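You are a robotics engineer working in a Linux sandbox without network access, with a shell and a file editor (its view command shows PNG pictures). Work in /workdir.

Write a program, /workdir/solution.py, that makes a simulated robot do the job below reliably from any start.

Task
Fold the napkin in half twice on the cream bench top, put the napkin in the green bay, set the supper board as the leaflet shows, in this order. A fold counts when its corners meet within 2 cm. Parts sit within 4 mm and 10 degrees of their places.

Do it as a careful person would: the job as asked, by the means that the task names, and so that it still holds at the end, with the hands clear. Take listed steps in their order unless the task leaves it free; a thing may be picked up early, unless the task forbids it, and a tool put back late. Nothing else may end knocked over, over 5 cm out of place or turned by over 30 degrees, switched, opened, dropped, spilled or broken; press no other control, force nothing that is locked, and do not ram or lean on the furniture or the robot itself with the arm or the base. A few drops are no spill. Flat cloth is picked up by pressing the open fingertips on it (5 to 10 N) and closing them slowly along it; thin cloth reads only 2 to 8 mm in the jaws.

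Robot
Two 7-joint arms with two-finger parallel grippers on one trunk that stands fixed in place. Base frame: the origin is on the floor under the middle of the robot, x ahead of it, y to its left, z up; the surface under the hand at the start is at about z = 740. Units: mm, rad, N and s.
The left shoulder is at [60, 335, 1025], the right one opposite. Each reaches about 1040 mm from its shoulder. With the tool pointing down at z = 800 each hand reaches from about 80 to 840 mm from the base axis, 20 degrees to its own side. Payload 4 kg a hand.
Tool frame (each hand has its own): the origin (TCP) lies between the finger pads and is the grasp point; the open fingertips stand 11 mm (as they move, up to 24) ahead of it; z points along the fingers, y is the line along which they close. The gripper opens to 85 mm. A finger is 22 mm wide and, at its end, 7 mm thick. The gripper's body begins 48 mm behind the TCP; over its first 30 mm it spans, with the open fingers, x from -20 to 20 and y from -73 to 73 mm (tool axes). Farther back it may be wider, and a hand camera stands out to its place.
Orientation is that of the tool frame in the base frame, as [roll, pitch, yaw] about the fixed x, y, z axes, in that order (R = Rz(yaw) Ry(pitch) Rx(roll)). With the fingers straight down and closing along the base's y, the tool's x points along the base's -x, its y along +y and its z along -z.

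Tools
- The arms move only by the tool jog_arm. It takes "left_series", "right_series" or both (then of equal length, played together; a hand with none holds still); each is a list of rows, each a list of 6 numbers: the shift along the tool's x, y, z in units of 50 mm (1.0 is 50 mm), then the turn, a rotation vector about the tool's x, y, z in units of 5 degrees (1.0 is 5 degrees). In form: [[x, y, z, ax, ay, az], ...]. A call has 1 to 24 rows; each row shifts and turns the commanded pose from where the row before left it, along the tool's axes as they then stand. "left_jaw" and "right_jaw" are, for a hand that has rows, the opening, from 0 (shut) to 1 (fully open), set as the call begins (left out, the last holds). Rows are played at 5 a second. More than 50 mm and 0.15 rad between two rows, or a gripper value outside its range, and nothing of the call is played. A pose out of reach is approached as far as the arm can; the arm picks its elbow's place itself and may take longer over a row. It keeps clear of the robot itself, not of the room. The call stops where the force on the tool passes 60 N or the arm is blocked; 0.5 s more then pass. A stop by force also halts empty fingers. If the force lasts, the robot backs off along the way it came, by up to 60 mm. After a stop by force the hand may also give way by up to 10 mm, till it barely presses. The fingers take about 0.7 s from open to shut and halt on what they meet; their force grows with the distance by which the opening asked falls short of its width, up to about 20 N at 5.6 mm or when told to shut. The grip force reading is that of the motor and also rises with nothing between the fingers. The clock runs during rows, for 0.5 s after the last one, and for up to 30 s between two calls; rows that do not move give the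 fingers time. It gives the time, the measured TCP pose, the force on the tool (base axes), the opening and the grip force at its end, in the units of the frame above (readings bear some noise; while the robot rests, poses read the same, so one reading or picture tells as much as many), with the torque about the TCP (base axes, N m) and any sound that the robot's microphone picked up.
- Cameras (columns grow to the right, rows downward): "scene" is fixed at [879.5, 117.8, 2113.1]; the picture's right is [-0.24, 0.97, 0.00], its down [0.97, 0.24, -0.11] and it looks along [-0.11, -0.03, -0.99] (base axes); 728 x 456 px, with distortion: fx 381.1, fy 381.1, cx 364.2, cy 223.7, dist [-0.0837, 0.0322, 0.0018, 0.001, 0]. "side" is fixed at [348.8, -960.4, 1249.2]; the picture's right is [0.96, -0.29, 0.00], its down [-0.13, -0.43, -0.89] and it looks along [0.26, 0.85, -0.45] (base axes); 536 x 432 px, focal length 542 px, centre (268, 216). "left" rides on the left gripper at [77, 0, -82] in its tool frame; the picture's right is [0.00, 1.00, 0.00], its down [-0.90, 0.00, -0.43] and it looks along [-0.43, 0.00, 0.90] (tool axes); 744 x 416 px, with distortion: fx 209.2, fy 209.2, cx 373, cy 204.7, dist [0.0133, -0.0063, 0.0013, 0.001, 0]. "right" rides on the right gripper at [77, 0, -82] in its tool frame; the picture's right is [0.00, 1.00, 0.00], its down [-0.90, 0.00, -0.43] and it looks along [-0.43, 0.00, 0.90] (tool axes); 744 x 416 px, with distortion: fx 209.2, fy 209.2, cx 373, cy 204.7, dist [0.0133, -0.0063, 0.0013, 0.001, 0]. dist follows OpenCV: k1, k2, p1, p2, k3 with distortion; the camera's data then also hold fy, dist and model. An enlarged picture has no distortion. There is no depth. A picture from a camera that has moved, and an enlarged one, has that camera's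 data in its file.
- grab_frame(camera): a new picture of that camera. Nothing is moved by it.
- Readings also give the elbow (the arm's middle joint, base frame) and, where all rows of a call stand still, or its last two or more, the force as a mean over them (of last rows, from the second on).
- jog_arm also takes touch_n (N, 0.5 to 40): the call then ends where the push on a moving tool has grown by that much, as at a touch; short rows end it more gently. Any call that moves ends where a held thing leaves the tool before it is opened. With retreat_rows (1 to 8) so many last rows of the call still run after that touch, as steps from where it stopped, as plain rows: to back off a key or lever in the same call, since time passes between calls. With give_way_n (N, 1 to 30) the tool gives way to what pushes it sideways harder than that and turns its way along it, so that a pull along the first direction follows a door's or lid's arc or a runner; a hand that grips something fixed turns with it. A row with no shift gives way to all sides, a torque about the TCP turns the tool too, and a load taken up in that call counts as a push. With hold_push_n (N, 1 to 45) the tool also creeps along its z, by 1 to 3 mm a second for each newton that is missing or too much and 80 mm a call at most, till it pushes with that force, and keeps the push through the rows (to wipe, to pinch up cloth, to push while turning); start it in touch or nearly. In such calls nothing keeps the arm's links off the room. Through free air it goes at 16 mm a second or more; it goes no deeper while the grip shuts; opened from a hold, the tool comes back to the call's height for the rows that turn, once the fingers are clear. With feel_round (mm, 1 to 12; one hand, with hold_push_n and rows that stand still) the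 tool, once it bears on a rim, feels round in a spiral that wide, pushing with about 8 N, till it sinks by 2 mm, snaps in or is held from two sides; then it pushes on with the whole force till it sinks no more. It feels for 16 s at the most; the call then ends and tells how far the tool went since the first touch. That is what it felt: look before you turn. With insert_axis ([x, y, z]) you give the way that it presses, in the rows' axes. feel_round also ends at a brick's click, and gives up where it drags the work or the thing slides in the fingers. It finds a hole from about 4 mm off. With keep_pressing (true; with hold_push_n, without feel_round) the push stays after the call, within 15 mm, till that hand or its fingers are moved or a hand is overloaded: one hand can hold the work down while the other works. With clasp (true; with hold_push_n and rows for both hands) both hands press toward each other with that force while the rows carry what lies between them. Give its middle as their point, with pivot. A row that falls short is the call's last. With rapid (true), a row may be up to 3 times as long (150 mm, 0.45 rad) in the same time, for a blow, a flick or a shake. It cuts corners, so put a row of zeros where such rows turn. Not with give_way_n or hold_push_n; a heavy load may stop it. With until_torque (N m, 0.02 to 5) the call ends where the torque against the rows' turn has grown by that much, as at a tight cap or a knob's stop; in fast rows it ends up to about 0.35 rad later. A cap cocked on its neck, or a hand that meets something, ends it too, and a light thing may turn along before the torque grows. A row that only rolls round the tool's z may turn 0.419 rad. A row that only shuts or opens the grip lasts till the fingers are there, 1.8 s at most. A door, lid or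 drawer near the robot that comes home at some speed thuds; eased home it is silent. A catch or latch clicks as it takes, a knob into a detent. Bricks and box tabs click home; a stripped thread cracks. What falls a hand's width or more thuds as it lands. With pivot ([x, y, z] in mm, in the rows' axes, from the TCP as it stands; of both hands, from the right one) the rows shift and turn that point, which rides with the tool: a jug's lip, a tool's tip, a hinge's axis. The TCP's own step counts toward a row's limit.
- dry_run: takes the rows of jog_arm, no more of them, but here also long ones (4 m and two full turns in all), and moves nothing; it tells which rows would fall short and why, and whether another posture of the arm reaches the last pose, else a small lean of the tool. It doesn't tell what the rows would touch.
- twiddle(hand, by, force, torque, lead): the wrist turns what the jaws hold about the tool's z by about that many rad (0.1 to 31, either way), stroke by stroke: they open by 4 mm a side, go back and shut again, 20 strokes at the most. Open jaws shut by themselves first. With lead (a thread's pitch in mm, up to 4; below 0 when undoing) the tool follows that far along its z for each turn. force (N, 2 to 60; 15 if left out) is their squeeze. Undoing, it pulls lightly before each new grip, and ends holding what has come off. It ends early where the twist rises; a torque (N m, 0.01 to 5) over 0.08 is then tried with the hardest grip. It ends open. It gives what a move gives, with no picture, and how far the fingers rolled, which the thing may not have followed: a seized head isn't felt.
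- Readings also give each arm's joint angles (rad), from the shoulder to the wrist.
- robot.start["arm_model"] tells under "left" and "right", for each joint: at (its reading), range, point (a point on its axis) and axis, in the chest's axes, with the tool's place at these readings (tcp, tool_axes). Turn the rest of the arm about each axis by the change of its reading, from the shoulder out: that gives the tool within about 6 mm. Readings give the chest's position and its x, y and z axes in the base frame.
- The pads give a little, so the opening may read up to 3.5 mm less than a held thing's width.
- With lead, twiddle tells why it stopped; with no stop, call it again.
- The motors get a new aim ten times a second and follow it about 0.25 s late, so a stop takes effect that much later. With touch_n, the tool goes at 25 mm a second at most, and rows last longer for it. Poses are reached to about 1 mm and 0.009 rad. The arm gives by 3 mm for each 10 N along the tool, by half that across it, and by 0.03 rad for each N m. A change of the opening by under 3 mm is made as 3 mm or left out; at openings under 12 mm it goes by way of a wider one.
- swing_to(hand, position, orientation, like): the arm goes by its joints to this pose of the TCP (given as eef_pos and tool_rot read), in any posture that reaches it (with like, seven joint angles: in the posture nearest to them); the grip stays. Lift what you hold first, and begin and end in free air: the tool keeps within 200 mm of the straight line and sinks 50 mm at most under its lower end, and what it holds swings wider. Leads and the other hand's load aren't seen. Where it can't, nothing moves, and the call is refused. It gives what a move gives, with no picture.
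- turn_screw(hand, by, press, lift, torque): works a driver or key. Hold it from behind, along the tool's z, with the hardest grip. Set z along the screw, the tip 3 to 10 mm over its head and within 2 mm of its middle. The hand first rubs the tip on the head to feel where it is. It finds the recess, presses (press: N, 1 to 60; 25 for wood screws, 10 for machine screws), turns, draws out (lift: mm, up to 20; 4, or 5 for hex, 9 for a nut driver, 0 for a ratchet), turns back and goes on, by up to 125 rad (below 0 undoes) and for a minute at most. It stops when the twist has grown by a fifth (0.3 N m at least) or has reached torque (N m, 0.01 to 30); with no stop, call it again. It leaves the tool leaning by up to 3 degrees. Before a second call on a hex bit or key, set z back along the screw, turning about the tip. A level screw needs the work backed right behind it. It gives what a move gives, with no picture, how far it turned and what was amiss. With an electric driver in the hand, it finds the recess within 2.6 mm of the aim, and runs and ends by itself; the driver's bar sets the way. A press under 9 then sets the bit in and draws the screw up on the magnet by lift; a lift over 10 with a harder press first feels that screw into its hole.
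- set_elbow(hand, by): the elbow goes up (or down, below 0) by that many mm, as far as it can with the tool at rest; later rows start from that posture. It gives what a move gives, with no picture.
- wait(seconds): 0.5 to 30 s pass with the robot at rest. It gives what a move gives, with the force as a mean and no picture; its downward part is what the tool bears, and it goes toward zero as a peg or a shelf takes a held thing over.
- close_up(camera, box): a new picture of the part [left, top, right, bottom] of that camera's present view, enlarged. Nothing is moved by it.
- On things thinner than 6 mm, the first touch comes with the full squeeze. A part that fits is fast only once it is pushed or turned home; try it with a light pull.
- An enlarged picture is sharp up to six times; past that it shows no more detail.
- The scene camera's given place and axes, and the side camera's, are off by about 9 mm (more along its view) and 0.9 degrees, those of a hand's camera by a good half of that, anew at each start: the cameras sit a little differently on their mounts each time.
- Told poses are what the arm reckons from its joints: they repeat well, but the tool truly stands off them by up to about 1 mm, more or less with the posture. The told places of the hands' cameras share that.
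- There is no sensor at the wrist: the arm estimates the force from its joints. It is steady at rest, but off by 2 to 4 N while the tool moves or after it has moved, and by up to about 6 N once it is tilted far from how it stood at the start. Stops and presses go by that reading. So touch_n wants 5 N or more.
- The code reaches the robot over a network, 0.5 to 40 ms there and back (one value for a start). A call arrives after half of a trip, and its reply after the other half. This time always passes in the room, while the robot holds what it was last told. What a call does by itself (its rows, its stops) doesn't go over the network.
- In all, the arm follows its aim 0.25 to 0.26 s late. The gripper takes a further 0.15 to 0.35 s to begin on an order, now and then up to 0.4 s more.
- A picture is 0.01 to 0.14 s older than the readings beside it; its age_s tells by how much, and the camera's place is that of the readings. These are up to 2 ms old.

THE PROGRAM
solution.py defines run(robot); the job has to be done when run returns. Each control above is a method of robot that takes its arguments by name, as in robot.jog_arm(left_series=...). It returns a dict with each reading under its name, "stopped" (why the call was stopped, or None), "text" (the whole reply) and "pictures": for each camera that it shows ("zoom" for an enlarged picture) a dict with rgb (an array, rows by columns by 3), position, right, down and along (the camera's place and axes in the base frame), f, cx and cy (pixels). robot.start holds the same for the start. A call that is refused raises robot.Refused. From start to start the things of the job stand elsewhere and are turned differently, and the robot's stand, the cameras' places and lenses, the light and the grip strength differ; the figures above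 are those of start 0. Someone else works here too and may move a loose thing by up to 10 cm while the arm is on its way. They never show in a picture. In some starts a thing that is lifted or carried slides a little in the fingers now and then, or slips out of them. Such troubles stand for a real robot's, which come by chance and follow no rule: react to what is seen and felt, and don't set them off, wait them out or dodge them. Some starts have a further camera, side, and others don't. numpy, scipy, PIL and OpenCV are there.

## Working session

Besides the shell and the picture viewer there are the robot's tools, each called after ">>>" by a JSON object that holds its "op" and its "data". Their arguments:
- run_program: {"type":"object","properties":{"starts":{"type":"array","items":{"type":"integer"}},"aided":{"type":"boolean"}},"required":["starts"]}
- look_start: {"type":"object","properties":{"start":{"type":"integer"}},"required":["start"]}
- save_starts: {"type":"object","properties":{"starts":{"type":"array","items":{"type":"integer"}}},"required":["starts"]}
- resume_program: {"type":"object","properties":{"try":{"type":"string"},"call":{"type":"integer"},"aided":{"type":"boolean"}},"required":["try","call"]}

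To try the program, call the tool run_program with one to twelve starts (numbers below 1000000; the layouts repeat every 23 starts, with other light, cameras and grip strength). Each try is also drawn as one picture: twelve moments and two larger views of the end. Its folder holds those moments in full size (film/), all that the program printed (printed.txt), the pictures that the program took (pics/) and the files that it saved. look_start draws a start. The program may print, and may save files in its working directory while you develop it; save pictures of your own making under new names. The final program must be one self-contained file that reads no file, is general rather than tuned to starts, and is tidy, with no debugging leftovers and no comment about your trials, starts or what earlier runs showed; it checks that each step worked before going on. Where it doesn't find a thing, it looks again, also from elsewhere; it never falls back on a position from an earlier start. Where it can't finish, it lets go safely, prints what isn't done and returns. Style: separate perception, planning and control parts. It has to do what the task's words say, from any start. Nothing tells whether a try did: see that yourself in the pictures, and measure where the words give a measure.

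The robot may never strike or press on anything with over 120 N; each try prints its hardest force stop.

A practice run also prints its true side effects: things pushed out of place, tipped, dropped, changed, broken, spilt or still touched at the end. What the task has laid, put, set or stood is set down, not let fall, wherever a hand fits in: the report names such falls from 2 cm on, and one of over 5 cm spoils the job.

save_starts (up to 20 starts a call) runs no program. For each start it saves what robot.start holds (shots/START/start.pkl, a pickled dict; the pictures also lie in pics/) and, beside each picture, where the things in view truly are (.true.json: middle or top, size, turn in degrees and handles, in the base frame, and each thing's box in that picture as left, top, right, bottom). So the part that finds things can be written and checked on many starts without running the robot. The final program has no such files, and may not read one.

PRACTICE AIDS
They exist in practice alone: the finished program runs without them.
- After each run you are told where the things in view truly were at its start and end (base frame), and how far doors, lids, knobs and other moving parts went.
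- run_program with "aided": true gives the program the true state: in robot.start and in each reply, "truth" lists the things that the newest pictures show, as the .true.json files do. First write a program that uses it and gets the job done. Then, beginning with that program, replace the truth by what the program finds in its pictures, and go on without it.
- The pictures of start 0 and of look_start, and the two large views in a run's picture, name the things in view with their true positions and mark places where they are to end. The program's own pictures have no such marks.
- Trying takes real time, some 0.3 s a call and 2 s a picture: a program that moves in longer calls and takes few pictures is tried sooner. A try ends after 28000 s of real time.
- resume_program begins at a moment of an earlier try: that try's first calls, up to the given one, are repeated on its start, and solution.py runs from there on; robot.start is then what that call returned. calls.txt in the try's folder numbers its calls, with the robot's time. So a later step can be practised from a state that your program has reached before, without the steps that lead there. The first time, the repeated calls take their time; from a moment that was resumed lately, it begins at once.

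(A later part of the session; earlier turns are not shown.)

```bash
cd /workdir && cat src/9_job_cloth.py
```

```text
ROUNDS = 20         # moves that it may take to bring a hem to the front edge
ATTEMPTS = 6        # tries at each fold
BUNCHED = 10.5      # the flaw of a bunched napkin's hem
PALE = 3.5          # how much of a single hem is too pale to show at a slant
PLEAT = 2.6         # the most that a pleat of one layer reads in the jaws
NAPKIN_STEPS = ("the first fold", "the second fold", "the napkin in the bay")


class Folder:
    """Folds the napkin twice and lays it in the bay.

    For each fold a hem is slid out over the bench's front edge. Both hands take it by its faces, let
    the cloth hang, draw it onto the bench over that edge, and bring the hem down on the opposite one.
    """

    def __init__(self, place, world):
        self.place, self.rig, self.room = place, place.rig, Room(world)
        self.middle = self.find()
        self.hands = sorted(HANDS, key=lambda hand: -norm(self.middle - self.rig.arms[hand].shoulder))
        self.hand = self.hands[1]
        self.arm, self.side = self.rig.arms[self.hand], SIDES[HANDS.index(self.hand)]
        self.front = self.locate_front()
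        self.last = None    # the latest pull on the crumpled napkin
        self.done = 0       # how many of the napkin's steps are done

    def find(self):
        """Where the napkin lies, as the scene camera shows it, or else a hand's over either end of the bench."""
        rig, bench = self.rig, self.place.bench
        for end in (None, 330, -330, 0):
            if end is None:
                rig.rest(*HANDS)
                view = rig.look("scene")
            else:
                point = bench.out([-120, end, 0])
                hand = min(HANDS, key=lambda each: norm(point - rig.arms[each].shoulder))
                rig.rest(other(hand))
                view = rig.view_past_fingers(hand, point, 620)
            try:
                return Cloth(view, bench, 620).middle
            except Unseen:
                continue
        raise Failure("the napkin was not found")

    def locate_front(self):
        """A frame on the bench's front edge, near the napkin. Two views that lie apart tell its direction better than one."""
        rough = self.place.bench.along(-BENCH_SIZE[0] / 2)
        rough = rough.along(0, rough.into(self.middle)[1])
        for inward, distance in ((60, 340), (110, 450), (160, 560)):
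            ends = [find_front(self.rig.view_past_fingers(self.hand, near.out([inward, 0, 0]), distance), near)
                    for near in (rough.along(0, 150 * side) for side in SIDES)]
            if all(ends):
                front = Hem.between(*(end.p for end in ends)).frame
                DBG("front", FRONT(front), [FRONT(end) for end in ends])
                return front
        raise Failure("the bench's front edge was not found")

    def view(self, point, height, distance, hand=None):
        """The napkin, as it shows from above a point."""
        hand = hand or self.hand
        self.rig.rest(other(hand))
        view = self.rig.view_past_fingers(hand, point, distance)
        cloth = Cloth(view, Pose.level(point, self.front.yaw, height), 380)
        DBG(SNAPC(view, cloth, self.place.bench))
        return cloth

    def look(self, height=2.0, distances=(620, 620, 680), hand=None):
        """The whole napkin, seen from above."""
        for distance in distances:
            try:
                cloth = self.view(self.middle, height, distance, hand)
            except Unseen:
                self.middle = self.find()
                cloth = self.view(self.middle, height, distance, hand)
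            self.middle = (cloth.outline.min(0) + cloth.outline.max(0)) / 2
            if cloth.whole:
                break
        return cloth

    def sight(self, hem):
        """A close look at a hem that should lie about so."""
        self.middle = hem.frame.out([100, 0, 0])
        hem = self.view(hem.frame.out([70, 0, 0]), hem.height, 260 + hem.half).hem(hem, self.front)
        DBG("  hem", self.front.into(hem.corners())[:, :2].round().tolist(), np.round(hem.flaws), LOCAL(self.front))
        return hem

    # ------------------------------------------------------------ moving it on the bench

    def pull(self, cloth):
        """Pinches a corner of the crumpled napkin and draws it along, so that the napkin opens."""
        rig, hand = self.rig, self.hand
        pull = self.last = plan_opening(self.arm, self.room, cloth, self.last)
        if pull is None:
            return
        DBG("  pull", self.front.into(pull.points[np.linspace(0, len(pull.points) - 1, 4).astype(int)])[:, :2].round().astype(int).tolist())
        for inward, opening in ((0, 42), (12, 54), (-6, 48)):
            if rig.drag(hand, pull.poses(self.arm, inward), opening, 8, 22):
                self.middle = pull.points[-1] - 160 * toward(pull.headings[-1])
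                break
        rig.unpinch(hand, 38)

    def peel(self, hem):
        """Undoes a fold far enough to lay bare the hem beneath."""
        rig, hand = self.rig, self.hand
        DBG("PEEL", Spy.me.n)
        for opening, push in ((34, 5), (26, 4), (40, 5), (22, 3), (30, 6)):
            if rig.drag(hand, plan_peel(self.arm, hem, opening), opening, push, 18, PLEAT if hem.whole else np.inf):
                break
        rig.unpinch(hand, 22)

    def slide(self, ways, opening, push):
        """Presses on the cloth with each hand that has a way, and takes it through that way's frames."""
        DBG("  slide", {h: self.front.into([w[0].p, w[-1].p])[:, :2].round().astype(int).tolist() for h, w in ways.items()})
        self.rig.stroke({hand: shove_poses(self.rig.arms[hand], ways[hand], opening) for hand in self.hands if hand in ways},
                        opening, push)

    def shove(self, *frames, hand=None):
        """Slides the folded napkin as a whole through these frames."""
        self.slide({hand or self.hand: between(*frames)}, 66, 4)
        self.middle = frames[-1].p

    def overhang(self, hem, goal):
        """Slides a hem till it hangs over the front edge, in a frame nearby. Returns it as it then lies, or None."""
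        half = hem.half
        for attempt in range(4 if hem.whole else 6):
            aim, misses = goal, goal.into(hem.corners())
            low, high = (-11 - 3 * attempt, 6) if hem.whole else (-2.5 - 0.1 * attempt ** 3, 3 + attempt / 2)
            if not outside(misses[:, 0], low, high).any() and abs(misses[:, 1].mean()) < 16:
                return hem
            if hem.whole:
                if not can_slide(self.rig.arms, hem, goal):
                    break
                ways, hem = plan_slide(hem, goal)
                self.slide(ways, 10, 6)
            elif misses[:, 0].min() < low:      # the strip comes back only if it is drawn from behind
                aim = hem.frame.along(10 - misses[:, 0].min())
                self.shove(hem.frame.along(200, 0, hem.height), aim.along(200, 0, hem.height))
            else:
                self.shove(hem.frame.along(68, 0, hem.height), aim.along(68, 0, hem.height))
            hem = self.sight(hem.at(aim))
            if abs(hem.half - half) > 20:
                break
        return None

    def fetch(self, bare):
        """Brings a whole hem over the front edge: the one that was left bare, if any, or else the best.

        Returns it, with the flaws that it showed while it lay flat. One of a bunched napkin is bowed, and counts as flawed.
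        """
        arms = self.rig.arms
        goal = plan_station(arms, self.room, self.front, self.front.p, SIDE / 2).along(-LIP)
        if bare is not None:
            hem = self.sight(bare)
            hanging = self.overhang(hem, goal) if hem.half > 0.42 * SIDE else None
            if hanging is not None:
                return replace(hanging, flaws=np.maximum(hem.flaws, hanging.flaws))
        for _ in range(ROUNDS):
            cloth = self.look()
            hem = min(cloth.hems(), key=lambda each: distances(each, goal).sum() + 30 * max(each.fault - 6, 0), default=None)
            DBG("  hems", hem and (self.front.into(hem.corners())[:, :2].round().tolist(), hem.flaws))
            if hem is None:
                self.pull(cloth)
                continue
            ways, after = plan_slide(hem, goal) if can_slide(arms, hem, goal) else plan_draw(arms, self.room, cloth, hem, goal)
            if distances(after, goal).max() > 1:
                self.slide(ways, 10, 6)
                self.middle = after.frame.out([130, 0, 0])
                continue
            hem = cloth.hem(hem, self.front)
            hanging = self.overhang(hem, goal)
            if hanging is not None:
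                return replace(hanging, flaws=np.maximum(hem.flaws, hanging.flaws).clip(BUNCHED * (cloth.share < 0.68)))
        raise Failure("no hem of the napkin could be laid bare")

    # ------------------------------------------------------------ holding it by its faces

    def carry(self, clamps, frame, stops, step=22.0):
        """Takes the hands through stops in a frame, leaving out any that an arm balks at. Returns whether they got to the last."""
        rig = self.rig
        while stops:
            ways = {clamp.hand: clamp.poses(frame, stops) for clamp in clamps}
            rig.follow(ways, step=step)
            rig.pause(ways, 2)
            DBG("   at", stops[-1], [(round(norm(rig.pose(h).p - w[-1].p)), rig.width(h)) for h, w in ways.items()])
            if all(rig.is_at(hand, way[-1]) for hand, way in ways.items()):
                return True
            misses = np.sum([[norm(pose.p - rig.pose(hand).p) for pose in way] for hand, way in ways.items()], axis=0)
            stops = stops[misses.argmin() + 1:]
        return False

    def take(self, clamps, frame, hold):
        """Closes the fingers on the cloth that hangs over the front edge. Returns whether they all hold it.

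        A hand that ploughs needs the other's room, and so goes down first.
        """
        rig = self.rig
        for clamp in sorted(clamps, key=lambda each: self.hands.index(each.hand)):
            if not rig.swing(clamp.hand, clamp.entry(frame)[0]):
                rig.hover(clamp.hand, clamp.entry(frame)[0], JAWS, 200)
            DBG("   over", clamp.hand, round(clamp.swing, 1), clamp.tilt, np.round(rig.reading[clamp.hand + "_joint angles"], 2).tolist())
        entered = []
        for plough in sorted({clamp.plough for clamp in clamps}, reverse=True):
            group = [clamp for clamp in clamps if clamp.plough == plough]
            entered.append({clamp.hand: clamp.entry(frame) for clamp in group})
            rig.follow(entered[-1], step=20, opening=JAWS)
            if not all(rig.is_at(hand, way[-1]) for hand, way in entered[-1].items()):
                DBG("   not down", [rig.pose(h).p - w[-1].p for h, w in entered[-1].items()])
                break
            rig.follow({clamp.hand: clamp.scoop(frame, hold) for clamp in group}, step=6.5)
        else:
            if self.close(clamps, hold):
                return True
        for ways in reversed(entered):
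            rig.follow({hand: way[-2::-1] for hand, way in ways.items()}, step=20)
        return False

    def missed_layer(self, hand):
        """Whether cloth still hangs beneath a hand's shut fingers."""
        points = under_fingers(self.rig.pose(hand))
        share = cloth_mask(self.rig.look(hand, points), points).mean()
        DBG("   face", round(share, 2))
        return share > 0.25

    def close(self, clamps, hold):
        """Shuts the fingers on a hem that they have scooped up, and opens them again unless they hold every layer."""
        rig, hands = self.rig, [clamp.hand for clamp in clamps]
        for stop in CLOSING[1:]:
            rig.follow({clamp.hand: [clamp.under(hold, *stop)] for clamp in clamps}, step=5, opening=stop[2])
        rig.grip(hands, 0)
        DBG("   shut", [(rig.width(c.hand), rig.pose(c.hand).p - c.pose(hold, 0, 1).p, rig.reading[c.hand + "_ft_force"]) for c in clamps], TIPV(rig, self.hand if self.hand in hands else hands[0]), LOCAL(self.front))
        if rig.holds(*hands) and not any(self.missed_layer(clamp.hand) for clamp in clamps if clamp.plough):
            return True
        DBG("   not taken")
        rig.follow({clamp.hand: [clamp.under(hold, *CLOSING[2])] for clamp in clamps}, step=5, opening=CLOSING[2][2])
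        return False

    def lower_hem(self, expected):
        """The hem that lies beneath the hands. A corner is judged by its own hand's camera, or of a short hem by either."""
        views = {hand: self.rig.look(hand) for hand in HANDS}
        corners = []
        for hand, side in zip(HANDS, SIDES):
            near = expected.frame.along(30, side * (expected.half - 30), expected.height)
            found = [(expected.frame.out([0, side * expected.half, 0]), SIDE)]
            for camera in [hand] if expected.whole else HANDS:
                with suppress(Unseen):
                    found.append(Cloth(views[camera], near, 110).corner(expected, side, self.front))
            corners.append(min(found, key=lambda corner: corner[1]))
        points, flaws = zip(*corners)
        hem = Hem.between(*points, flaws)
        return hem.at(hem.frame.along(-PALE * hem.whole))

    def double(self, hem, allowed):
        """Takes up a hem that hangs over the front edge, and lays it on the opposite one.

        If either is out of true by more than is allowed, it is laid well short of the other, which is
        then left bare to be taken next. Returns the lower hem, and whether the fold was made.
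        """
        rig = self.rig
        frame = self.front.along(0, self.front.into(hem.frame.p)[1])
        tucked = hem.whole and hem.fault > allowed      # then the corners are left free to fall open
        clamps = plan_clamps(rig.arms, self.room, frame, hem.half - 42 * tucked, None if hem.whole else self.hand)[1]
        hold = hold_frame(hem, self.front)
        if not self.take(clamps, frame, hold):
            return hem, False
        DBG("TAKEN", Spy.me.n)
        for stops in (HANGING, RAISING, RAISING):
            self.carry(clamps, frame, stops)
            DBG("   hang", SIDEV(rig, frame.out([-20, 0, 150]), 330), LOCAL(self.front))
            self.carry(clamps, frame, DRAPING + shifted(LAYING, SLACK * hem.whole))
            lower = self.lower_hem(Hem(frame.along(34), hem.half))
            DBG("   lower", self.front.into(lower.corners())[:, :2].round().tolist(), np.round(lower.flaws), SIDEV(rig, frame.out([80, 0, 30]), 240), LOCAL(self.front))
            made = rig.holds(*HANDS) and max(hem.fault, lower.fault) < allowed
            if lower.fault < allowed or not rig.holds(*HANDS):
                break
        if made:
            wider = np.clip(lower.half - hem.half, -5, 4)
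            clamps = [replace(clamp, y=clamp.y + side * wider) for clamp, side in zip(clamps, SIDES)]
        target = (lower.frame if made else frame.along(180)) @ hem.frame.inverse() @ hold
        self.carry(clamps, target, LANDING, 12)
        DBG("   down", LOCAL(self.front))
        rig.pause(HANDS, 4, 16)
        self.carry(clamps, target, LEAVING, 14)
        rig.rest(*self.hands)
        self.middle = frame.out([100, 0, 0])
        return lower, made

    # ------------------------------------------------------------ the folds

    def locate(self, yaw, height, hand=None):
        """Looks at the folded napkin. Returns the look, and the frame of its outline whose x axis is nearest to a direction."""
        cloth = self.look(height, (420, 540) if height < 6 else (340, 480), hand)
        frame = cloth.box()[0]
        return cloth, Pose.level(frame.p, yaw + wrap(frame.yaw - yaw, np.pi / 2), height)

    def fold_once(self):
        """Makes the first fold. Returns the strip's frame, with x from its open edge to its closed one."""
        lower = None
        for attempt in range(ATTEMPTS):
            lower, made = self.double(self.fetch(lower), 9 + attempt)
            if made:
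                cloth, strip = self.locate(self.front.yaw, 5)
                flaws = [cloth.gap(strip.along(-75, side * 154), side, 1) for side in SIDES] + [cloth.askew(*STRIP)]
                DBG("FOLD1", Spy.me.n, np.round(flaws), LOCAL(self.front))
                if max(flaws) < 11 + 2 * attempt:
                    return strip
                self.peel(lower)
        raise Failure("the first fold could not be made to meet")

    def fold_again(self, strip):
        """Makes the second fold. Returns the square's frame, with x from its open corner to its closed one."""
        station = plan_station(self.rig.arms, self.room, self.front, strip.p, STRIP[0] / 2, self.hand)
        pivot = min(stations(self.room, self.front, strip.p, 172), key=lambda each: norm(each.p - strip.p)).along(178, 0, 5)
        turn = -self.side * np.pi / 2
        lower = Hem(station.along(5 - DOUBLE_LIP), STRIP[0] / 2)
        self.shove(strip, pivot.along(-15).turned(turn / 3), pivot.turned(turn), lower.frame.along(STRIP[1] / 2, 0, 5).turned(turn))
        DBG("TURNED", Spy.me.n)
        for attempt in range(ATTEMPTS):
            hem, goal = self.sight(lower), station.along(min(2 * attempt, 4) - DOUBLE_LIP)
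            hem = self.overhang(hem, goal) if abs(hem.half - STRIP[0] / 2) < 12 else None
            if hem is None:
                break
            lower, made = self.double(hem, 13 + attempt)
            if made:
                cloth, square = self.locate(self.front.yaw, 8)
                flaws = cloth.gap(square.along(-75, self.side * 75), self.side, 2), cloth.askew(*SQUARE)
                DBG("FOLD2", Spy.me.n, np.round(flaws), LOCAL(self.front))
                if max(flaws) < 21 + attempt:
                    return square.turned(-self.side * np.pi / 4)
                self.peel(lower)
        raise Unfolded("the second fold could not be made to meet")

    # ------------------------------------------------------------ to the bay

    def diamond(self, yaw, height=8.0, hand=None):
        """The folded napkin's frame, with x along the diagonal that is nearest to a direction."""
        return self.locate(yaw + np.pi / 4, height, hand)[1].turned(-np.pi / 4)

    def choose_delivery(self, square):
        """The best way to the bay that the arm's joints allow."""
        rig = self.rig
        plans = plan_deliveries(rig.arms, self.room, self.front, square.p)
        for plan in plans:
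            hand = plan.clamp.hand
            rig.rest(other(hand))
            if rig.swing(hand, plan.clamp.entry(plan.station)[0]) and rig.could_follow(hand, plan.rehearsal()):
                break
        else:
            plan = plans[0]
        rig.rest(*HANDS)
        return plan

    def deliver(self, square):
        """Takes the folded napkin by its open corner, so that its corners stay together, and lays it in the bay."""
        rig = self.rig
        plan = self.choose_delivery(square)
        hand, goal = plan.clamp.hand, plan.station.along(SQUARE_DIAGONAL / 2 - APEX, 0, 8)
        self.shove(square, goal.along(45), goal)
        for _ in range(ATTEMPTS):
            square = self.diamond(goal.yaw)
            x, y, _ = goal.into(square.p)
            DBG("  diamond", Spy.me.n, round(x), round(y), round(np.degrees(wrap(square.yaw - goal.yaw))), LOCAL(self.front))
            if abs(x) > 7 or abs(y) > 20 or abs(wrap(square.yaw - goal.yaw)) > 0.12:
                self.shove(square, goal)
                continue
            station = plan.station.along(0, plan.station.into(square.out([APEX - SQUARE_DIAGONAL / 2, 0, 0]))[1])
            rig.rest(other(hand))
            if self.take([plan.clamp], station, station.along(-3)):
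                break
        else:
            raise Failure("the folded napkin could not be taken up")
        plan.bed = plan.bed.along(-x - 3).turned(goal.yaw - square.yaw)
        rig.move(hand, *plan.way(station), step=25, turn=0.1)
        self.bed(plan)
        self.settle_in_bay(hand)

    def bed(self, plan):
        """Lays the napkin, which hangs over the bay, down in it."""
        rig, clamp = self.rig, plan.clamp
        top = clamp.poses(plan.bed, BEDDING[:1])[0]
        for _ in range(2):
            rig.pause([clamp.hand], 3)
            DBG("   over bay", rig.width(clamp.hand), round(norm(rig.pose(clamp.hand).p - top.p)), np.round(rig.reading[clamp.hand + "_joint angles"], 2).tolist(), SIDEV(rig, plan.bed.out([120, 0, 120]), 300), LOCAL(plan.bed))
            if not rig.holds(clamp.hand):
                raise Unfolded("the napkin slipped out on its way to the bay")
            if norm(rig.pose(clamp.hand).p - top.p) < 70 and self.carry([clamp], plan.bed, BEDDING, 14):
                break
            rig.move(clamp.hand, top, step=20)
            rig.swing(clamp.hand, top)
        else:
            raise Failure("the bay is out of reach")
        DBG("   bedded", SIDEV(rig, plan.bed.out([70, 0, 20]), 220), LOCAL(plan.bed))
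        rig.pause([clamp.hand], 4, 20)
        self.carry([clamp], plan.bed, QUITTING, 12)
        rig.rest(clamp.hand)

    def settle_in_bay(self, hand):
        """Makes sure that the napkin lies flat within the bay's walls."""
        board = self.place.board
        bay = Pose.level(board.out(BAY_MIDDLE), board.yaw, DECK + 8)
        for _ in range(4):
            self.middle = bay.p
            cloth, square = self.locate(bay.yaw, DECK + 8, hand)
            beyond = np.abs(bay.into(cloth.outline)[:, :2]).max() - BAY_HALF
            DBG("  in bay", Spy.me.n, bay.into(square.p)[:2], round(np.degrees(wrap(square.yaw - bay.yaw))), round(beyond), round(cloth.askew(*SQUARE)), LOCAL(bay))
            if cloth.askew(*SQUARE) > 25 or norm(flat(square.p - bay.p)) > 60:
                break
            if beyond < -2:
                return
            self.shove(square, bay, hand=hand)
        raise Failure("the napkin does not lie folded in the bay")

    def fold_and_deliver(self):
        for _ in range(3):
            try:
                strip = self.fold_once()
                self.done = 1
                square = self.fold_again(strip)
                self.done = 2
                self.deliver(square)
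                self.done = 3
                return
            except Unfolded as mishap:
                reason = str(mishap)
                DBG("the napkin: again", reason)
                self.done, self.last = 0, None
                self.middle = self.find()
        raise Failure(reason)


def run(robot):
    rig, folder, setter = Rig(robot), None, None
    try:
        place = Workplace(rig)
        DBG('CAL[%r] = %r' % ((round(float(rig.lenses['left'].f), 1), round(float(rig.lenses['scene'].f), 1)), {c: (rig.mounts[c].round(4).tolist(), rig.tints[c].round(3).tolist()) for c in rig.mounts}))
        setter = Setter(place)
        setter.survey([step.kind for step in LEAFLET])
        folder = Folder(place, setter.world())
        folder.fold_and_deliver()
        DBG("DONE", Spy.me.n, Spy.me.time)
        setter.set_board()
    except (Failure, robot.Refused) as failure:
        left = [*NAPKIN_STEPS[folder.done if folder else 0:],
                *(f"the {step.kind.name}" for step in LEAFLET if not setter or step not in setter.seated)]
        print(f"Stopped, as {failure}. Not done: {', '.join(left)}.")
        DBG("the job failed:", failure)
    with suppress(robot.Refused):
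        rig.stand_down()
```

```bash
cd /workdir && cat src/7_control.py; cat lg.py; cat dev_full.py
```

```text
# ======================================================================================
# Control
# ======================================================================================

STILL = [[0.0] * 6]
TOUCH = 5.0
TWISTED = (0.9, 1.7, 0.9, 1.7, 1.7, 1.7, 1.7)   # how far each joint may be from the plain posture


class Rig:
    """The robot's arms and cameras."""

    def __init__(self, robot):
        self.robot = robot
        self.reading = start = robot.start
        self.arms = {hand: Arm(start["arm_model"][hand], np.array(start["chest position"])) for hand in HANDS}
        self.mounts = {camera: np.zeros(6) for camera in start["pictures"]}
        self.tints = {camera: np.zeros(2) for camera in start["pictures"]}
        self.lenses = {camera: View(picture, np.zeros(6), (0, 0)) for camera, picture in start["pictures"].items()}
        self.cameras = {hand: self.pose(hand).inverse() @ self.lenses[hand].told for hand in HANDS}

    def pose(self, hand):
        return Pose(np.array(self.reading[hand + "_eef_pos"], float),
                    Rotation.from_euler("xyz", self.reading[hand + "_tool_rot"]).as_matrix())

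    def width(self, hand):
        return self.reading[hand + "_width"]

    def holds(self, *hands):
        """Whether there is cloth between the shut fingers of all these hands."""
        return all(self.width(hand) > 0.6 for hand in hands)

    def look(self, camera, points=None):
        """An enlarged view that holds these points, or the whole view."""
        lens = self.lenses[camera]
        size = np.array(lens.rgb.shape[1::-1])
        low, high = np.zeros(2), size
        if points is not None:
            if camera in HANDS:
                lens.told = self.pose(camera) @ self.cameras[camera]
            lens.remount(self.mounts[camera])
            pixels = np.clip(lens.project(np.reshape(points, (-1, 3))), 0, size)
            half = size / 2 * np.clip(np.max(np.ptp(pixels, axis=0) / size), 1 / 6, 1)
            middle = np.clip((pixels.min(0) + pixels.max(0)) / 2, half, size - half)
            low, high = middle - half, middle + half
        return self.enlarge(camera, (*low, *high))

    def enlarge(self, camera, box):
        reply = self.robot.close_up(camera=camera, box=[int(round(value)) for value in box])
        return View(reply["pictures"]["zoom"], self.mounts[camera], self.tints[camera])

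    def play(self, rows, opening=None, **options):
        """Plays the rows of each hand. Returns why they were stopped, or None."""
        for first in range(0, len(next(iter(rows.values()))), 24):
            series = {hand + "_series": rows[hand][first:first + 24] for hand in rows}
            if opening is not None:
                series.update({hand + "_jaw": float(np.clip(opening / OPENING, 0, 1)) for hand in rows})
            self.reading = self.robot.jog_arm(**series, **options)
            if self.reading["stopped"]:
                break
        return self.reading["stopped"]

    def rows(self, ways, step, turn):
        """The rows that take the hands through their lists of poses, in step with each other."""
        now = {hand: self.pose(hand) for hand in ways}
        rows = {hand: [] for hand in ways}
        for goals in zip(*ways.values()):
            legs = {hand: (goal.p - now[hand].p, rotvec(now[hand].R.T @ goal.R)) for hand, goal in zip(ways, goals)}
            count = int(np.ceil(max(max(norm(shift) / step, norm(twist) / turn) for shift, twist in legs.values()) - 1e-4))
            for hand, (shift, twist) in legs.items():
                for index in range(count):
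                    axes = now[hand].R @ rot(twist * index / count)
                    rows[hand].append((np.r_[shift @ axes / 50, twist / np.radians(5)] / count).tolist())
            now = dict(zip(ways, goals))
        return {hand: rows[hand] or STILL for hand in rows}

    def follow(self, ways, step=45.0, turn=0.145, opening=None, **options):
        return self.play(self.rows(ways, step, turn), opening, **options)

    def could_follow(self, hand, poses):
        """Whether a hand would get through these poses from where it stands. Nothing moves."""
        rows = self.rows({hand: poses[::-1 - len(poses) // 24][::-1]}, 1000, np.pi)[hand]
        reply = self.robot.dry_run(**{hand + "_series": rows})
        DBG("   dry", reply["text"][:150]) if "every row" not in reply["text"] else None
        return hand + " hand would fall short" not in reply

    def move(self, hand, *poses, **options):
        return self.follow({hand: poses}, **options)

    def way(self, hand, goal, start=None):
        return self.arms[hand].way(start or self.pose(hand), goal, self.reading[hand + "_joint angles"][6])

    def travel(self, hand, goal, clear=140.0, **options):
        """Goes to a pose by way of at least this height over the bench."""
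        start, arm = self.pose(hand), self.arms[hand]
        if norm(flat(goal.p - start.p)) < 25 and norm(rotvec(start.R.T @ goal.R)) < 0.2:
            return self.move(hand, goal, **options)
        ends = [pose.raised(max(0.0, TOP + clear - pose.p[2])) for pose in (start, goal)]
        stop = self.move(hand, ends[0], *self.way(hand, ends[1], ends[0]), goal, **options)
        if stop or (arm.reaches(goal) and norm(self.pose(hand).p - goal.p) > 15):
            self.move(hand, self.pose(hand).raised(30))
            stop = self.move(hand, *self.way(hand, ends[1]), goal)
        return stop

    def settle(self, hand, goal, **options):
        """Goes to a pose nearby and corrects till the tool is there."""
        for _ in range(3):
            self.move(hand, goal, **options)
            if norm(self.pose(hand).p - goal.p) < 0.3:
                break

    def pause(self, hands, rows=1, opening=None, **options):
        return self.play({hand: STILL * rows for hand in hands}, opening, **options)

    def grip(self, hands, opening, **options):
        """Sends the fingers to an opening and waits till they have come to rest."""
        self.pause(hands, 4, opening, **options)
        for _ in range(8):
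            before = [self.width(hand) for hand in hands]
            self.pause(hands, 2, **options)
            if np.allclose([self.width(hand) for hand in hands], before, atol=0.35):
                break

    def touch(self, hand, goal, slack, step=3.0):
        """Goes toward a pose till the tool meets something.

        The force reading can feign a touch, so one that comes more than `slack` early must repeat.
        """
        for _ in range(4):
            before = self.pose(hand).p
            stopped = self.move(hand, goal, step=step, touch_n=TOUCH)
            here = self.pose(hand).p
            if not stopped or norm(here - goal.p) < slack or norm(here - before) < 0.8:
                break

    def downward(self, *hands):
        """Straight down, in the axes of these hands' tools as nearly as may be."""
        return unit(sum(-UP @ self.pose(hand).R for hand in hands)).tolist()

    def swing(self, hand, goal):
        """Goes to a pose in free air by the joints, into the arm's plainest posture. Returns whether that could be done."""
        with suppress(self.robot.Refused):
            self.reading = self.robot.swing_to(hand=hand, position=goal.p.tolist(), like=self.arms[hand].posture(goal),
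                                               orientation=Rotation.from_matrix(goal.R).as_euler("xyz").tolist())
        return self.is_at(hand, goal)

    def rest(self, *hands):
        """Takes hands out of the way, and out of any twisted posture."""
        for hand in hands:
            arm = self.arms[hand]
            goal = arm.rest_pose()
            if norm(self.pose(hand).p - goal.p) > 20:
                self.travel(hand, goal, clear=250)
                angles = np.array(self.reading[hand + "_joint angles"])
                if angles[5] < 0:
                    self.swing(hand, arm.rest_pose(1.3))
                if angles[5] < 0 or np.any(np.abs(angles - arm.posture(goal)) > TWISTED):
                    self.swing(hand, goal)
                    DBG("   twisted", hand, angles.round(2).tolist(), np.round(self.reading[hand + "_joint angles"], 2).tolist())

    def stand_down(self):
        """Sets down whatever the hands hold, and takes them out of the way."""
        for hand in HANDS:
            if self.holds(hand) and self.reading[hand + "_grasp_force"] > 2:
                pose = self.pose(hand)
                self.touch(hand, Pose(above(pose.p, 15), pose.R), 0, step=5)
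                self.grip([hand], self.width(hand) + 2 * SPARE)
                self.move(hand, self.pose(hand).raised(120), step=20)
        self.rest(*HANDS)

    def view_from_above(self, hand, point, distance, half, turn=0.0, lean=0.44):
        """Takes the hand's camera over a point and returns a view of the square round it."""
        pose = self.arms[hand].vantage(self.cameras[hand], point, distance, turn, lean)
        self.travel(hand, pose)
        self.pause([hand])
        return self.look(hand, point + lathe(((half, 0),), 8))

    def view_past_fingers(self, hand, point, distance):
        """Takes the hand's camera over a point and returns the part of its view that the fingers leave free."""
        self.travel(hand, self.arms[hand].vantage(self.cameras[hand], point, distance, lean=0.15, aim=0.3))
        self.pause([hand])
        lens = self.lenses[hand]
        bottom = lens.centre[1] + 0.16 * lens.f
        half = bottom / 2 * lens.rgb.shape[1] / lens.rgb.shape[0]
        return self.enlarge(hand, (lens.centre[0] - half, 0, lens.centre[0] + half, bottom))

    def hover(self, hand, goal, opening, clear=140.0, onward=()):
        """Brings a hand to a pose in free air, in another posture of the arm if it falls short there or on its way onward."""
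        self.travel(hand, goal, clear, opening=opening)
        if not self.is_at(hand, goal) or (onward and not self.could_follow(hand, onward)):
            DBG("  short", hand, self.pose(hand).p - goal.p, np.round(self.reading[hand + "_joint angles"], 2).tolist())
            self.swing(hand, goal.raised(60))
            self.move(hand, goal)
        if not self.is_at(hand, goal):
            raise Failure("the napkin is out of reach")

    def is_at(self, hand, goal):
        pose = self.pose(hand)
        return norm(pose.p - goal.p) < 8 and norm(rotvec(pose.R.T @ goal.R)) < 0.15

    def press(self, ways, opening, push):
        """Brings each hand's fingertips down on cloth, to about its way's first pose. Returns the options that keep up the push."""
        poses = {hand: way[0] for hand, way in ways.items()}
        for hand, pose in poses.items():
            self.hover(hand, pose.raised(60), opening, onward=ways[hand])
        self.follow({hand: [pose.raised(20)] for hand, pose in poses.items()}, step=20)
        bias = np.mean([self.reading[hand + "_ft_force"][2] for hand in poses])
        for hand, pose in poses.items():
            self.touch(hand, pose.raised(-10), 20)
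        hold = dict(hold_push_n=float(np.clip(push + bias / 2, 2, 35)), insert_axis=self.downward(*poses))
        self.pause(poses, 2 + int(push / 5), **hold)
        DBG("   press", bias, [(self.pose(h).p - p.p, self.reading[h + "_ft_force"], round(np.degrees(np.arccos(min(1, -p.R[2, 2]))))) for h, p in poses.items()])
        return hold

    def stroke(self, ways, opening, push):
        """Presses on cloth at each hand's first pose, slides it along through the others and lifts off."""
        hold = self.press(ways, opening, push)
        self.follow({hand: [pose.raised(self.pose(hand).p[2] - poses[0].p[2]) for pose in poses[1:]]
                     for hand, poses in ways.items()}, step=12, turn=0.1, **hold)
        self.follow({hand: [self.pose(hand).raised(70)] for hand in ways})

    def drag(self, hand, way, opening, push, step, thickest=np.inf):
        """Pinches the cloth at a way's first pose and takes it through the others, unless the pinch is empty or too thick.

        Returns whether it did.
        """
        hold = self.press({hand: way}, opening, push)
        self.pause([hand], 2, 0, **hold)
        for _ in range(4):
            before = self.width(hand)
            self.pause([hand], 2, **hold)
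            if abs(self.width(hand) - before) < 0.35:
                break
        self.move(hand, self.pose(hand).raised(5 + 0.3 * push), step=6)
        caught = self.holds(hand) and self.width(hand) < thickest
        DBG("  pinch", [(hand, self.width(hand), self.reading[hand + "_grasp_force"])])
        if caught:
            self.move(hand, *way[1:], step=step, turn=0.12)
        return caught

    def unpinch(self, hand, opening, push=3.0):
        """Sets a hand's pleat down and smooths it out as the fingers open."""
        if abs(self.pose(hand).R[2, 1]) < 0.08:
            self.touch(hand, self.pose(hand).raised(-35), 30)
            self.pause([hand], 3, opening, hold_push_n=push, insert_axis=self.downward(hand))
        else:
            self.move(hand, self.pose(hand).raised(-10))
            self.pause([hand], 3, 22)
        self.move(hand, self.pose(hand).raised(70), step=20)


import sys,re,glob,json
import numpy as np
# lg.py run [starts] : compact history of the face-grasp job
def C(l):
    m=re.findall(r'\[\[-?\d+,-?\d+,-?\d+\].*\]\]',l); return np.array(json.loads(m[-1])) if m else None
def mx(c): return int(max(np.linalg.norm(a-b) for a in c for b in c))
def near(c): return '/'.join('%d,%d'%(q[0],q[2]) for q in c if q[0]<5)
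def nums(s): return ','.join(str(int(float(x))) for x in s.split())
for d in sorted(glob.glob(f'runs/{sys.argv[1]}_start*'),key=lambda d:int(d.split('start')[1])):
    s=d.split('start')[1]
    if len(sys.argv)>2 and s not in sys.argv[2:]: continue
    out=[]
    for l in open(d+'/log.txt').read().split('\n'):
        w=l.split()
        if not w: continue
        c=C(l)
        if w[0]=='pull': out.append('pull')
        elif w[0]=='pinch' and w[2]=='0.0,': out.append('MISS')
        elif w[0]=='slide': out.append('sl%d'%l.count(':'))
        elif w[0]=='hem': out.append('h['+nums(re.findall(r'\]\] \[([^\]]*)\]',l)[0])+']'+('<'+near(c)+'>' if c is not None else ''))
        elif w[0]=='shut': out.append('W'+'/'.join(re.findall(r'\((\d+\.\d), array',l))+('<'+near(c)+'>' if c is not None else ''))
        elif w[0]=='lower': out.append('L['+nums(re.findall(r'\]\] \[([^\]]*)\]',l)[0])+']')
        elif w[0]=='FOLD1':
            g=''
            if c is not None: D=np.linalg.norm(c[:,None]-c,axis=2); g='=%d/%d'%min(((D[0,1],D[2,3]),(D[0,3],D[1,2])),key=sum)
            out.append('\n    F1@%s[%s]%s'%(w[1],nums(l.split('[')[1].split(']')[0]),g))
        elif w[0]=='FOLD2': out.append('\n    F2@%s[%s]%s'%(w[1],nums(l.split('[')[1].split(']')[0]),'=%d'%mx(c) if c is not None else ''))
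        elif w[0] in('TAKEN','PEEL','TURNED','DONE'): out.append(w[0][:2]+'@'+w[1])
        elif w[0]=='diamond': out.append('dia(%s)'%','.join(w[2:5])+('<'+near(c)+'>' if c is not None else ''))
        elif w[:2]==['over','bay']: out.append('ob'+w[3])
        elif w[0]=='delivery': out.append('del:'+w[1][0]+w[2])
        elif w[:2]==['in','bay']: out.append('BAY'+l.split(w[2],1)[1].split('[[')[0].replace('  ',' ')+('=%d'%mx(c) if c is not None else ''))
        elif w[0]=='at' and max(int(x) for x in re.findall(r'\((\d+), \d+\.\d\)',l))>8: out.append('!at'+l.strip()[2:60])
        elif w[0]=='not' or 'STOP' in l or w[0]=='short' or l.startswith('the ') or l.startswith('no '): out.append('!'+l.strip()[:44])
    print(s,' '.join(out))
plain_run = run
def run(robot):
    LIMIT[0] = 1500
    plain_run(Spy(robot)); DBG('END', Spy.me.n, Spy.me.time)
```

```bash
cd /workdir && cp -r src src_114 && python3 lg.py 114 277 297 300 | cut -c1-900; grep -n -A3 "over l\|over r\|not down" runs/114_start277/log.txt | cut -c1-260 | head -40; sed -n 1,132p src/1_geometry.py | head -5; grep -n "class Arm" -A110 src/5_planning.py
```

```text
277 pull sl1 sl1 sl2 h[0,0]<-19,-8/-18,-20> !not down [array([-25.1, -13.4,   3.6]), arra h[0,0]<-19,-8/-18,-20> !not down [array([-26.1, -14.2,   6.8]), arra h[1,0]<-19,-8/-18,-20> !not down [array([-27. , -13. ,   4.6]), arra h[1,0]<-19,-8/-18,-20> !not down [array([-26.7, -14.3,   5.7]), arra h[1,0]<-19,-8/-18,-20> !not down [array([-25.8, -13.5,   5.1]), arra h[1,0]<-19,-8/-18,-20> !not down [array([-25. , -14.3,   6.7]), arra !the job failed: the first fold could not be 
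297 pull !STOP 52 row 17 (left hand): the held thing l sl2 sl2 h[0,3]<-10,-14/-14,-14> W0.0/1.6<-21,5/-14,-13> !not taken h[0,3]<-11,-14/-14,-13> W0.0/1.6<-21,4/-13,-12> !not taken h[1,3]<-12,-14/-13,-12> W0.0/1.6<-22,5/-13,-12> !not taken h[0,3]<-12,-14/-13,-12> W0.0/1.6<-21,5/-13,-12> !not taken h[0,2]<-12,-15/-13,-12> W0.0/1.6<-21,4/-13,-12> !not taken h[1,2]<-12,-16/-13,-12> W0.0/1.6<-22,5/-13,-11> !not taken !the job failed: the first fold could not be 
300 pull sl1 sl1 sl2 h[1,0]<-19,-11/-18,-19> !not down [array([-26. , -14.7,   5.3]), arra h[1,0]<-19,-11/-18,-19> !not down [array([-26.3, -13.4,   6.1]), arra h[1,0]<-19,-11/-18,-19> !not down [array([-25.5, -13.3,   5.2]), arra h[1,0]<-19,-11/-18,-19> !not down [array([-26.6, -14.1,   5.2]), arra h[0,0]<-19,-11/-18,-19> !not down [array([-25.6, -13.9,   5.7]), arra h[1,0]<-19,-11/-18,-19> !not down [array([-26.3, -13. ,   4.6]), arra !the job failed: the first fold could not be 
29:   over right 0.7 0.55 [0.73, 0.94, -0.76, 1.47, 0.89, 0.02, 0.8]
30:   over left -0.3 0.25 [-2.49, 0.55, 0.1, 2.31, -0.94, 1.3, -1.96]
31-   NOTE 101 {'left hand out of reach, approached as far as the arm can': "row 13 (row 13: the arm would meet the robot's body; short by 4.0 mm and 0.0 rad)"}
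32:   not down [array([-25.1, -13.4,   3.6]), array([ -3.3, -36.7,  -0.4])]
33-   NOTE 102 {'left hand out of reach, approached as far as the arm can': "row 1 (row 1: the arm would meet the robot's body; short by 4.0 mm and 0.0 rad)"}
34-  station 157.0 -10.0 [1.1, 1.0, 1.1, 1.9, 3.3, 5.1, 6.6, 8.5, 9.9, 12.8, 15.6, 18.6]
35-   twisted right [-1.93, 0.54, -1.81, 1.68, 0.64, 1.44, -0.66] [-1.43, 0.03, -0.68, 1.68, 0.02, 1.24, -0.0]
--
38:   over right 0.7 0.55 [0.74, 0.94, -0.76, 1.47, 0.95, 0.03, 0.75]
39:   over left -0.3 0.25 [-2.48, 0.55, 0.11, 2.31, -0.94, 1.3, -1.95]
40-   NOTE 112 {'left hand out of reach, approached as far as the arm can': "row 13 (row 13: the arm would meet the robot's body; short by 7.0 mm and 0.0 rad)"}
41:   not down [array([-26.1, -14.2,   6.8]), array([ -4. , -37.1,   1.5])]
42-   NOTE 113 {'left hand out of reach, approached as far as the arm can': "row 1 (row 1: the arm would meet the robot's body; short by 7.0 mm and 0.0 rad)"}
43-  station 157.0 -10.0 [1.1, 1.0, 1.1, 1.9, 3.3, 5.1, 6.6, 8.5, 9.9, 12.8, 15.6, 18.6]
44-   twisted right [-1.94, 0.51, -1.81, 1.68, 0.62, 1.43, -0.64] [-1.43, 0.02, -0.68, 1.69, 0.01, 1.24, 0.0]
--
47:   over right 0.7 0.55 [0.74, 0.94, -0.76, 1.47, 0.91, 0.03, 0.78]
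48:   over left -0.3 0.25 [-2.49, 0.55, 0.1, 2.31, -0.94, 1.3, -1.96]
49-   NOTE 123 {'left hand out of reach, approached as far as the arm can': "row 13 (row 13: the arm would meet the robot's body; short by 4.0 mm and 0.0 rad)"}
50:   not down [array([-27. , -13. ,   4.6]), array([ -2.4, -35.7,   0.5])]
51-   NOTE 124 {'left hand out of reach, approached as far as the arm can': "row 1 (row 1: the arm would meet the robot's body; short by 5.0 mm and 0.0 rad)"}
52-  station 157.0 -10.0 [1.1, 1.0, 1.1, 1.9, 3.3, 5.1, 6.6, 8.5, 9.9, 12.8, 15.6, 18.6]
53-   twisted right [-1.95, 0.52, -1.81, 1.68, 0.62, 1.44, -0.64] [-1.39, 0.02, -0.63, 1.69, 0.01, 1.24, 0.01]
--
56:   over right 0.7 0.55 [0.73, 0.94, -0.76, 1.48, 0.92, 0.03, 0.78]
57:   over left -0.3 0.25 [-2.48, 0.55, 0.11, 2.31, -0.94, 1.31, -1.95]
58-   NOTE 134 {'left hand out of reach, approached as far as the arm can': "row 13 (row 13: the arm would meet the robot's body; short by 6.0 mm and 0.0 rad)"}
59:   not down [array([-26.7, -14.3,   5.7]), array([ -2.2, -36.3,  -0.3])]
60-   NOTE 135 {'left hand out of reach, approached as far as the arm can': "row 1 (row 1: the arm would meet the robot's body; short by 5.0 mm and 0.0 rad)"}
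61-  station 157.0 -10.0 [1.1, 1.0, 1.1, 1.9, 3.3, 5.1, 6.6, 8.5, 9.9, 12.8, 15.6, 18.6]
62-   twisted right [-1.95, 0.51, -1.8, 1.68, 0.61, 1.42, -0.62] [-1.38, 0.02, -0.63, 1.69, 0.02, 1.24, -0.0]
--
65:   over right 0.7 0.55 [0.73, 0.94, -0.76, 1.47, 0.92, 0.03, 0.77]
66:   over left -0.3 0.25 [-2.49, 0.55, 0.09, 2.31, -0.94, 1.29, -1.96]
67-   NOTE 145 {'left hand out of reach, approached as far as the arm can': "row 13 (row 13: the arm would meet the robot's body; short by 6.0 mm and 0.0 rad)"}
68:   not down [array([-25.8, -13.5,   5.1]), array([ -3.1, -36.4,  -0.5])]
69-   NOTE 146 {'left hand out of reach, approached as far as the arm can': "row 1 (row 1: the arm would meet the robot's body; short by 5.0 mm and 0.0 rad)"}
70-  station 157.0 -10.0 [1.1, 1.0, 1.1, 1.9, 3.3, 5.1, 6.6, 8.5, 9.9, 12.8, 15.6, 18.6]
71-   twisted right [-1.92, 0.54, -1.79, 1.68, 0.64, 1.44, -0.65] [-1.38, 0.02, -0.63, 1.68, 0.02, 1.24, 0.0]
--
"""Folds a napkin twice, lays it in the green bay and sets the supper board.

Parts of this file: geometry, knowledge of the things, perception, planning, control, the job.
Lengths are in mm and angles in rad. Heights named z count from the floor, others from the bench.
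"""
28:class Arm:
29-    """What an arm can reach."""
30-
31-    def __init__(self, model, chest):
32-        self.shoulder = np.array(model["point"][1]) + chest
33-        self.pan_sign = np.sign(model["axis"][0][2])
34-        self.roll_sign = np.sign(np.dot(model["axis"][6], model["tool_axes"][2]))
35-
36-    def stretch(self, pose):
37-        return norm(pose.out([0, 0, -WRIST]) - self.shoulder)
38-
39-    def reaches(self, *poses):
40-        return all(self.stretch(pose) < REACH for pose in poses)
41-
42-    def outward(self, point):
43-        return bearing(point - self.shoulder)
44-
45-    def span(self, points):
46-        return np.linalg.norm((points - self.shoulder)[..., :2], axis=-1)
47-
48-    def posture(self, pose):
49-        """Rough joint angles for a pose, from which each joint has room: the elbow up and a little out.
50-
51-        For a tool that is near level the forearm rolls outward, so that the wrist bends sideways.
52-        """
53-        level = 1 + pose.R[2, 2]
54-        pan = self.pan_sign * self.outward(pose.out([0, 0, -WRIST]))
55-        return [float(angle) for angle in (pan - 0.3, 0.8, -0.4, 1.8, 0.3 + 1.8 * level, 1.0, 0.0)]
56-
57-    def way(self, start, goal, last_joint):
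58-        """Poses from start to goal that roll the wrist the way which keeps it off its stops."""
59-        change = Rotation.from_matrix(start.R.T @ goal.R).as_quat()
60-        twist = wrap(2 * np.arctan2(change[2], change[3]))
61-        swing = rotvec(start.R.T @ goal.R @ spin(-twist))
62-        drift = wrap(self.outward(goal.p) - self.outward(start.p))
63-        twist = min((twist, twist - np.sign(twist) * 2 * np.pi),
64-                    key=lambda turn: abs(last_joint + self.roll_sign * (turn + drift)))
65-        count = int(1 + np.hypot(twist, norm(swing)) / 0.28)
66-        return [Pose(start.p + share * (goal.p - start.p), start.R @ rot(share * swing) @ spin(share * twist))
67-                for share in np.arange(1, count + 1) / count]
68-
69-    def rest_pose(self, lean=0.2):
70-        """A pose out of the way. The wrist stays where it is for any lean, and is about straight at 1.3."""
71-        side = np.sign(self.shoulder[1]) * 0.75
72-        return Pose(above(self.shoulder + 308 * toward(side), 664), tool_axes(side, lean)).along(0, 0, WRIST)
73-
74-    def vantage(self, camera, point, distance, turn=0.0, lean=0.44, aim=0.12):
75-        """A tool pose whose camera faces the point from about this far, leaning as much as it must."""
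76-        side = self.outward(point)
77-        for extra in np.arange(0, 0.9, 0.04):
78-            axes = rot(-(lean + extra) * toward(side + np.pi / 2)) @ tool_axes(side + turn)
79-            sight = axes @ camera.R @ unit([0, -aim, 1])
80-            pose = Pose(point - distance * sight - axes @ camera.p, axes)
81-            if self.reaches(pose):
82-                break
83-        while not self.reaches(pose):
84-            pose = pose.moved(-10 * toward(side))
85-        return pose
86-
87-
88-def gripper_points(opening):
89-    """Points on the outside of the fingers, the gripper's body and the camera, in the tool frame."""
90-    tip, half = tip_length(opening), opening / 2
91-    sections = [(PAD, half, tip), (PAD, half + 7, tip), (PAD, half + 12, tip - 12), (PAD, half + 13, tip - 30),
92-                (18, half + 28, tip - 48), (20, 25, -48), (20, 73, -55), (38, 60, -90)]
93-    points = [(sx * x, sy * y, z) for x, y, z in sections for sx in (-1, 0, 1) for sy in (-1, 1)]
94-    points += [(x, y, z) for x, z in ((50, -72), (75, -64), (100, -72)) for y in (-24, 0, 24)]
95-    return np.array(points, float)
96-
97-
98-def columns(part):
99-    """Rows of x, y, radius and top z of upright cylinders that hold a part."""
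100-    kind, pose = part.kind, part.pose
101-    if kind is CARROT:
102-        centres = pose.out([(x, 0, 9) for x in np.linspace(-45, 45, 7)])
103-        return np.c_[centres[:, :2], np.linspace(15, 10, 7), centres[:, 2] + np.linspace(17, 7, 7)]
104-    centres = pose.out([(0, 0, h) for h in np.linspace(0, kind.height, 4)])
105-    top = centres[:, 2].max() + kind.radius * norm(pose.R[:2, 2])
106-    return np.c_[centres[:, :2], np.full(4, kind.radius), np.full(4, top)]
107-
108-
109-class Surroundings:
110-    """The things that a hand has to keep clear of."""
111-
112-    def __init__(self, bench, board, parts):
113-        self.bench, self.board = bench, board
114-        self.columns = np.vstack([np.array([[0.0, 0.0, 0.0, 0.0]])] + [columns(part) for part in parts])
115-
116-    def gaps(self, points, deck):
117-        """How far each point lies beside, and how far over, each part, the board (up to `deck`) and its bay."""
118-        local = self.board.into(points)
119-        aside = [np.linalg.norm(points[:, None, :2] - self.columns[:, :2], axis=2) - self.columns[:, 2],
120-                 (np.abs(local[:, :2]) - BOARD_HALF).max(1), np.abs(local[:, :2] - BAY_MIDDLE[:2]).max(1) - BAY_HALF - 6]
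121-        return np.column_stack(aside), points[:, 2:] - np.r_[self.columns[:, 3], TOP + deck, TOP + BAY_WALL + 6]
122-
123-    def clearance(self, points):
124-        return float(np.maximum(*self.gaps(points, DECK - 4)).min())
125-
126-    def lift(self, points, margin=13.0):
127-        """How much these points must rise to pass clear of everything."""
128-        aside, over = self.gaps(points, DECK + RIM)
129-        return float(np.max(margin - over[aside < margin], initial=0.0))
130-
131-    def cost(self, points):
132-        """Grows as the points come near a thing, or near the leaflet at the back of the bench."""
133-        local = self.bench.into(points)
134-        beyond = max(0.0, np.max(local[:, 0] - 0.3 * local[:, 2]) - 30)
135-        clearance = self.clearance(points)
136-        return 0.03 * max(0.0, 12 - clearance) + 0.5 * max(0.0, 3 - clearance) + 0.01 * beyond
137-
138-
```

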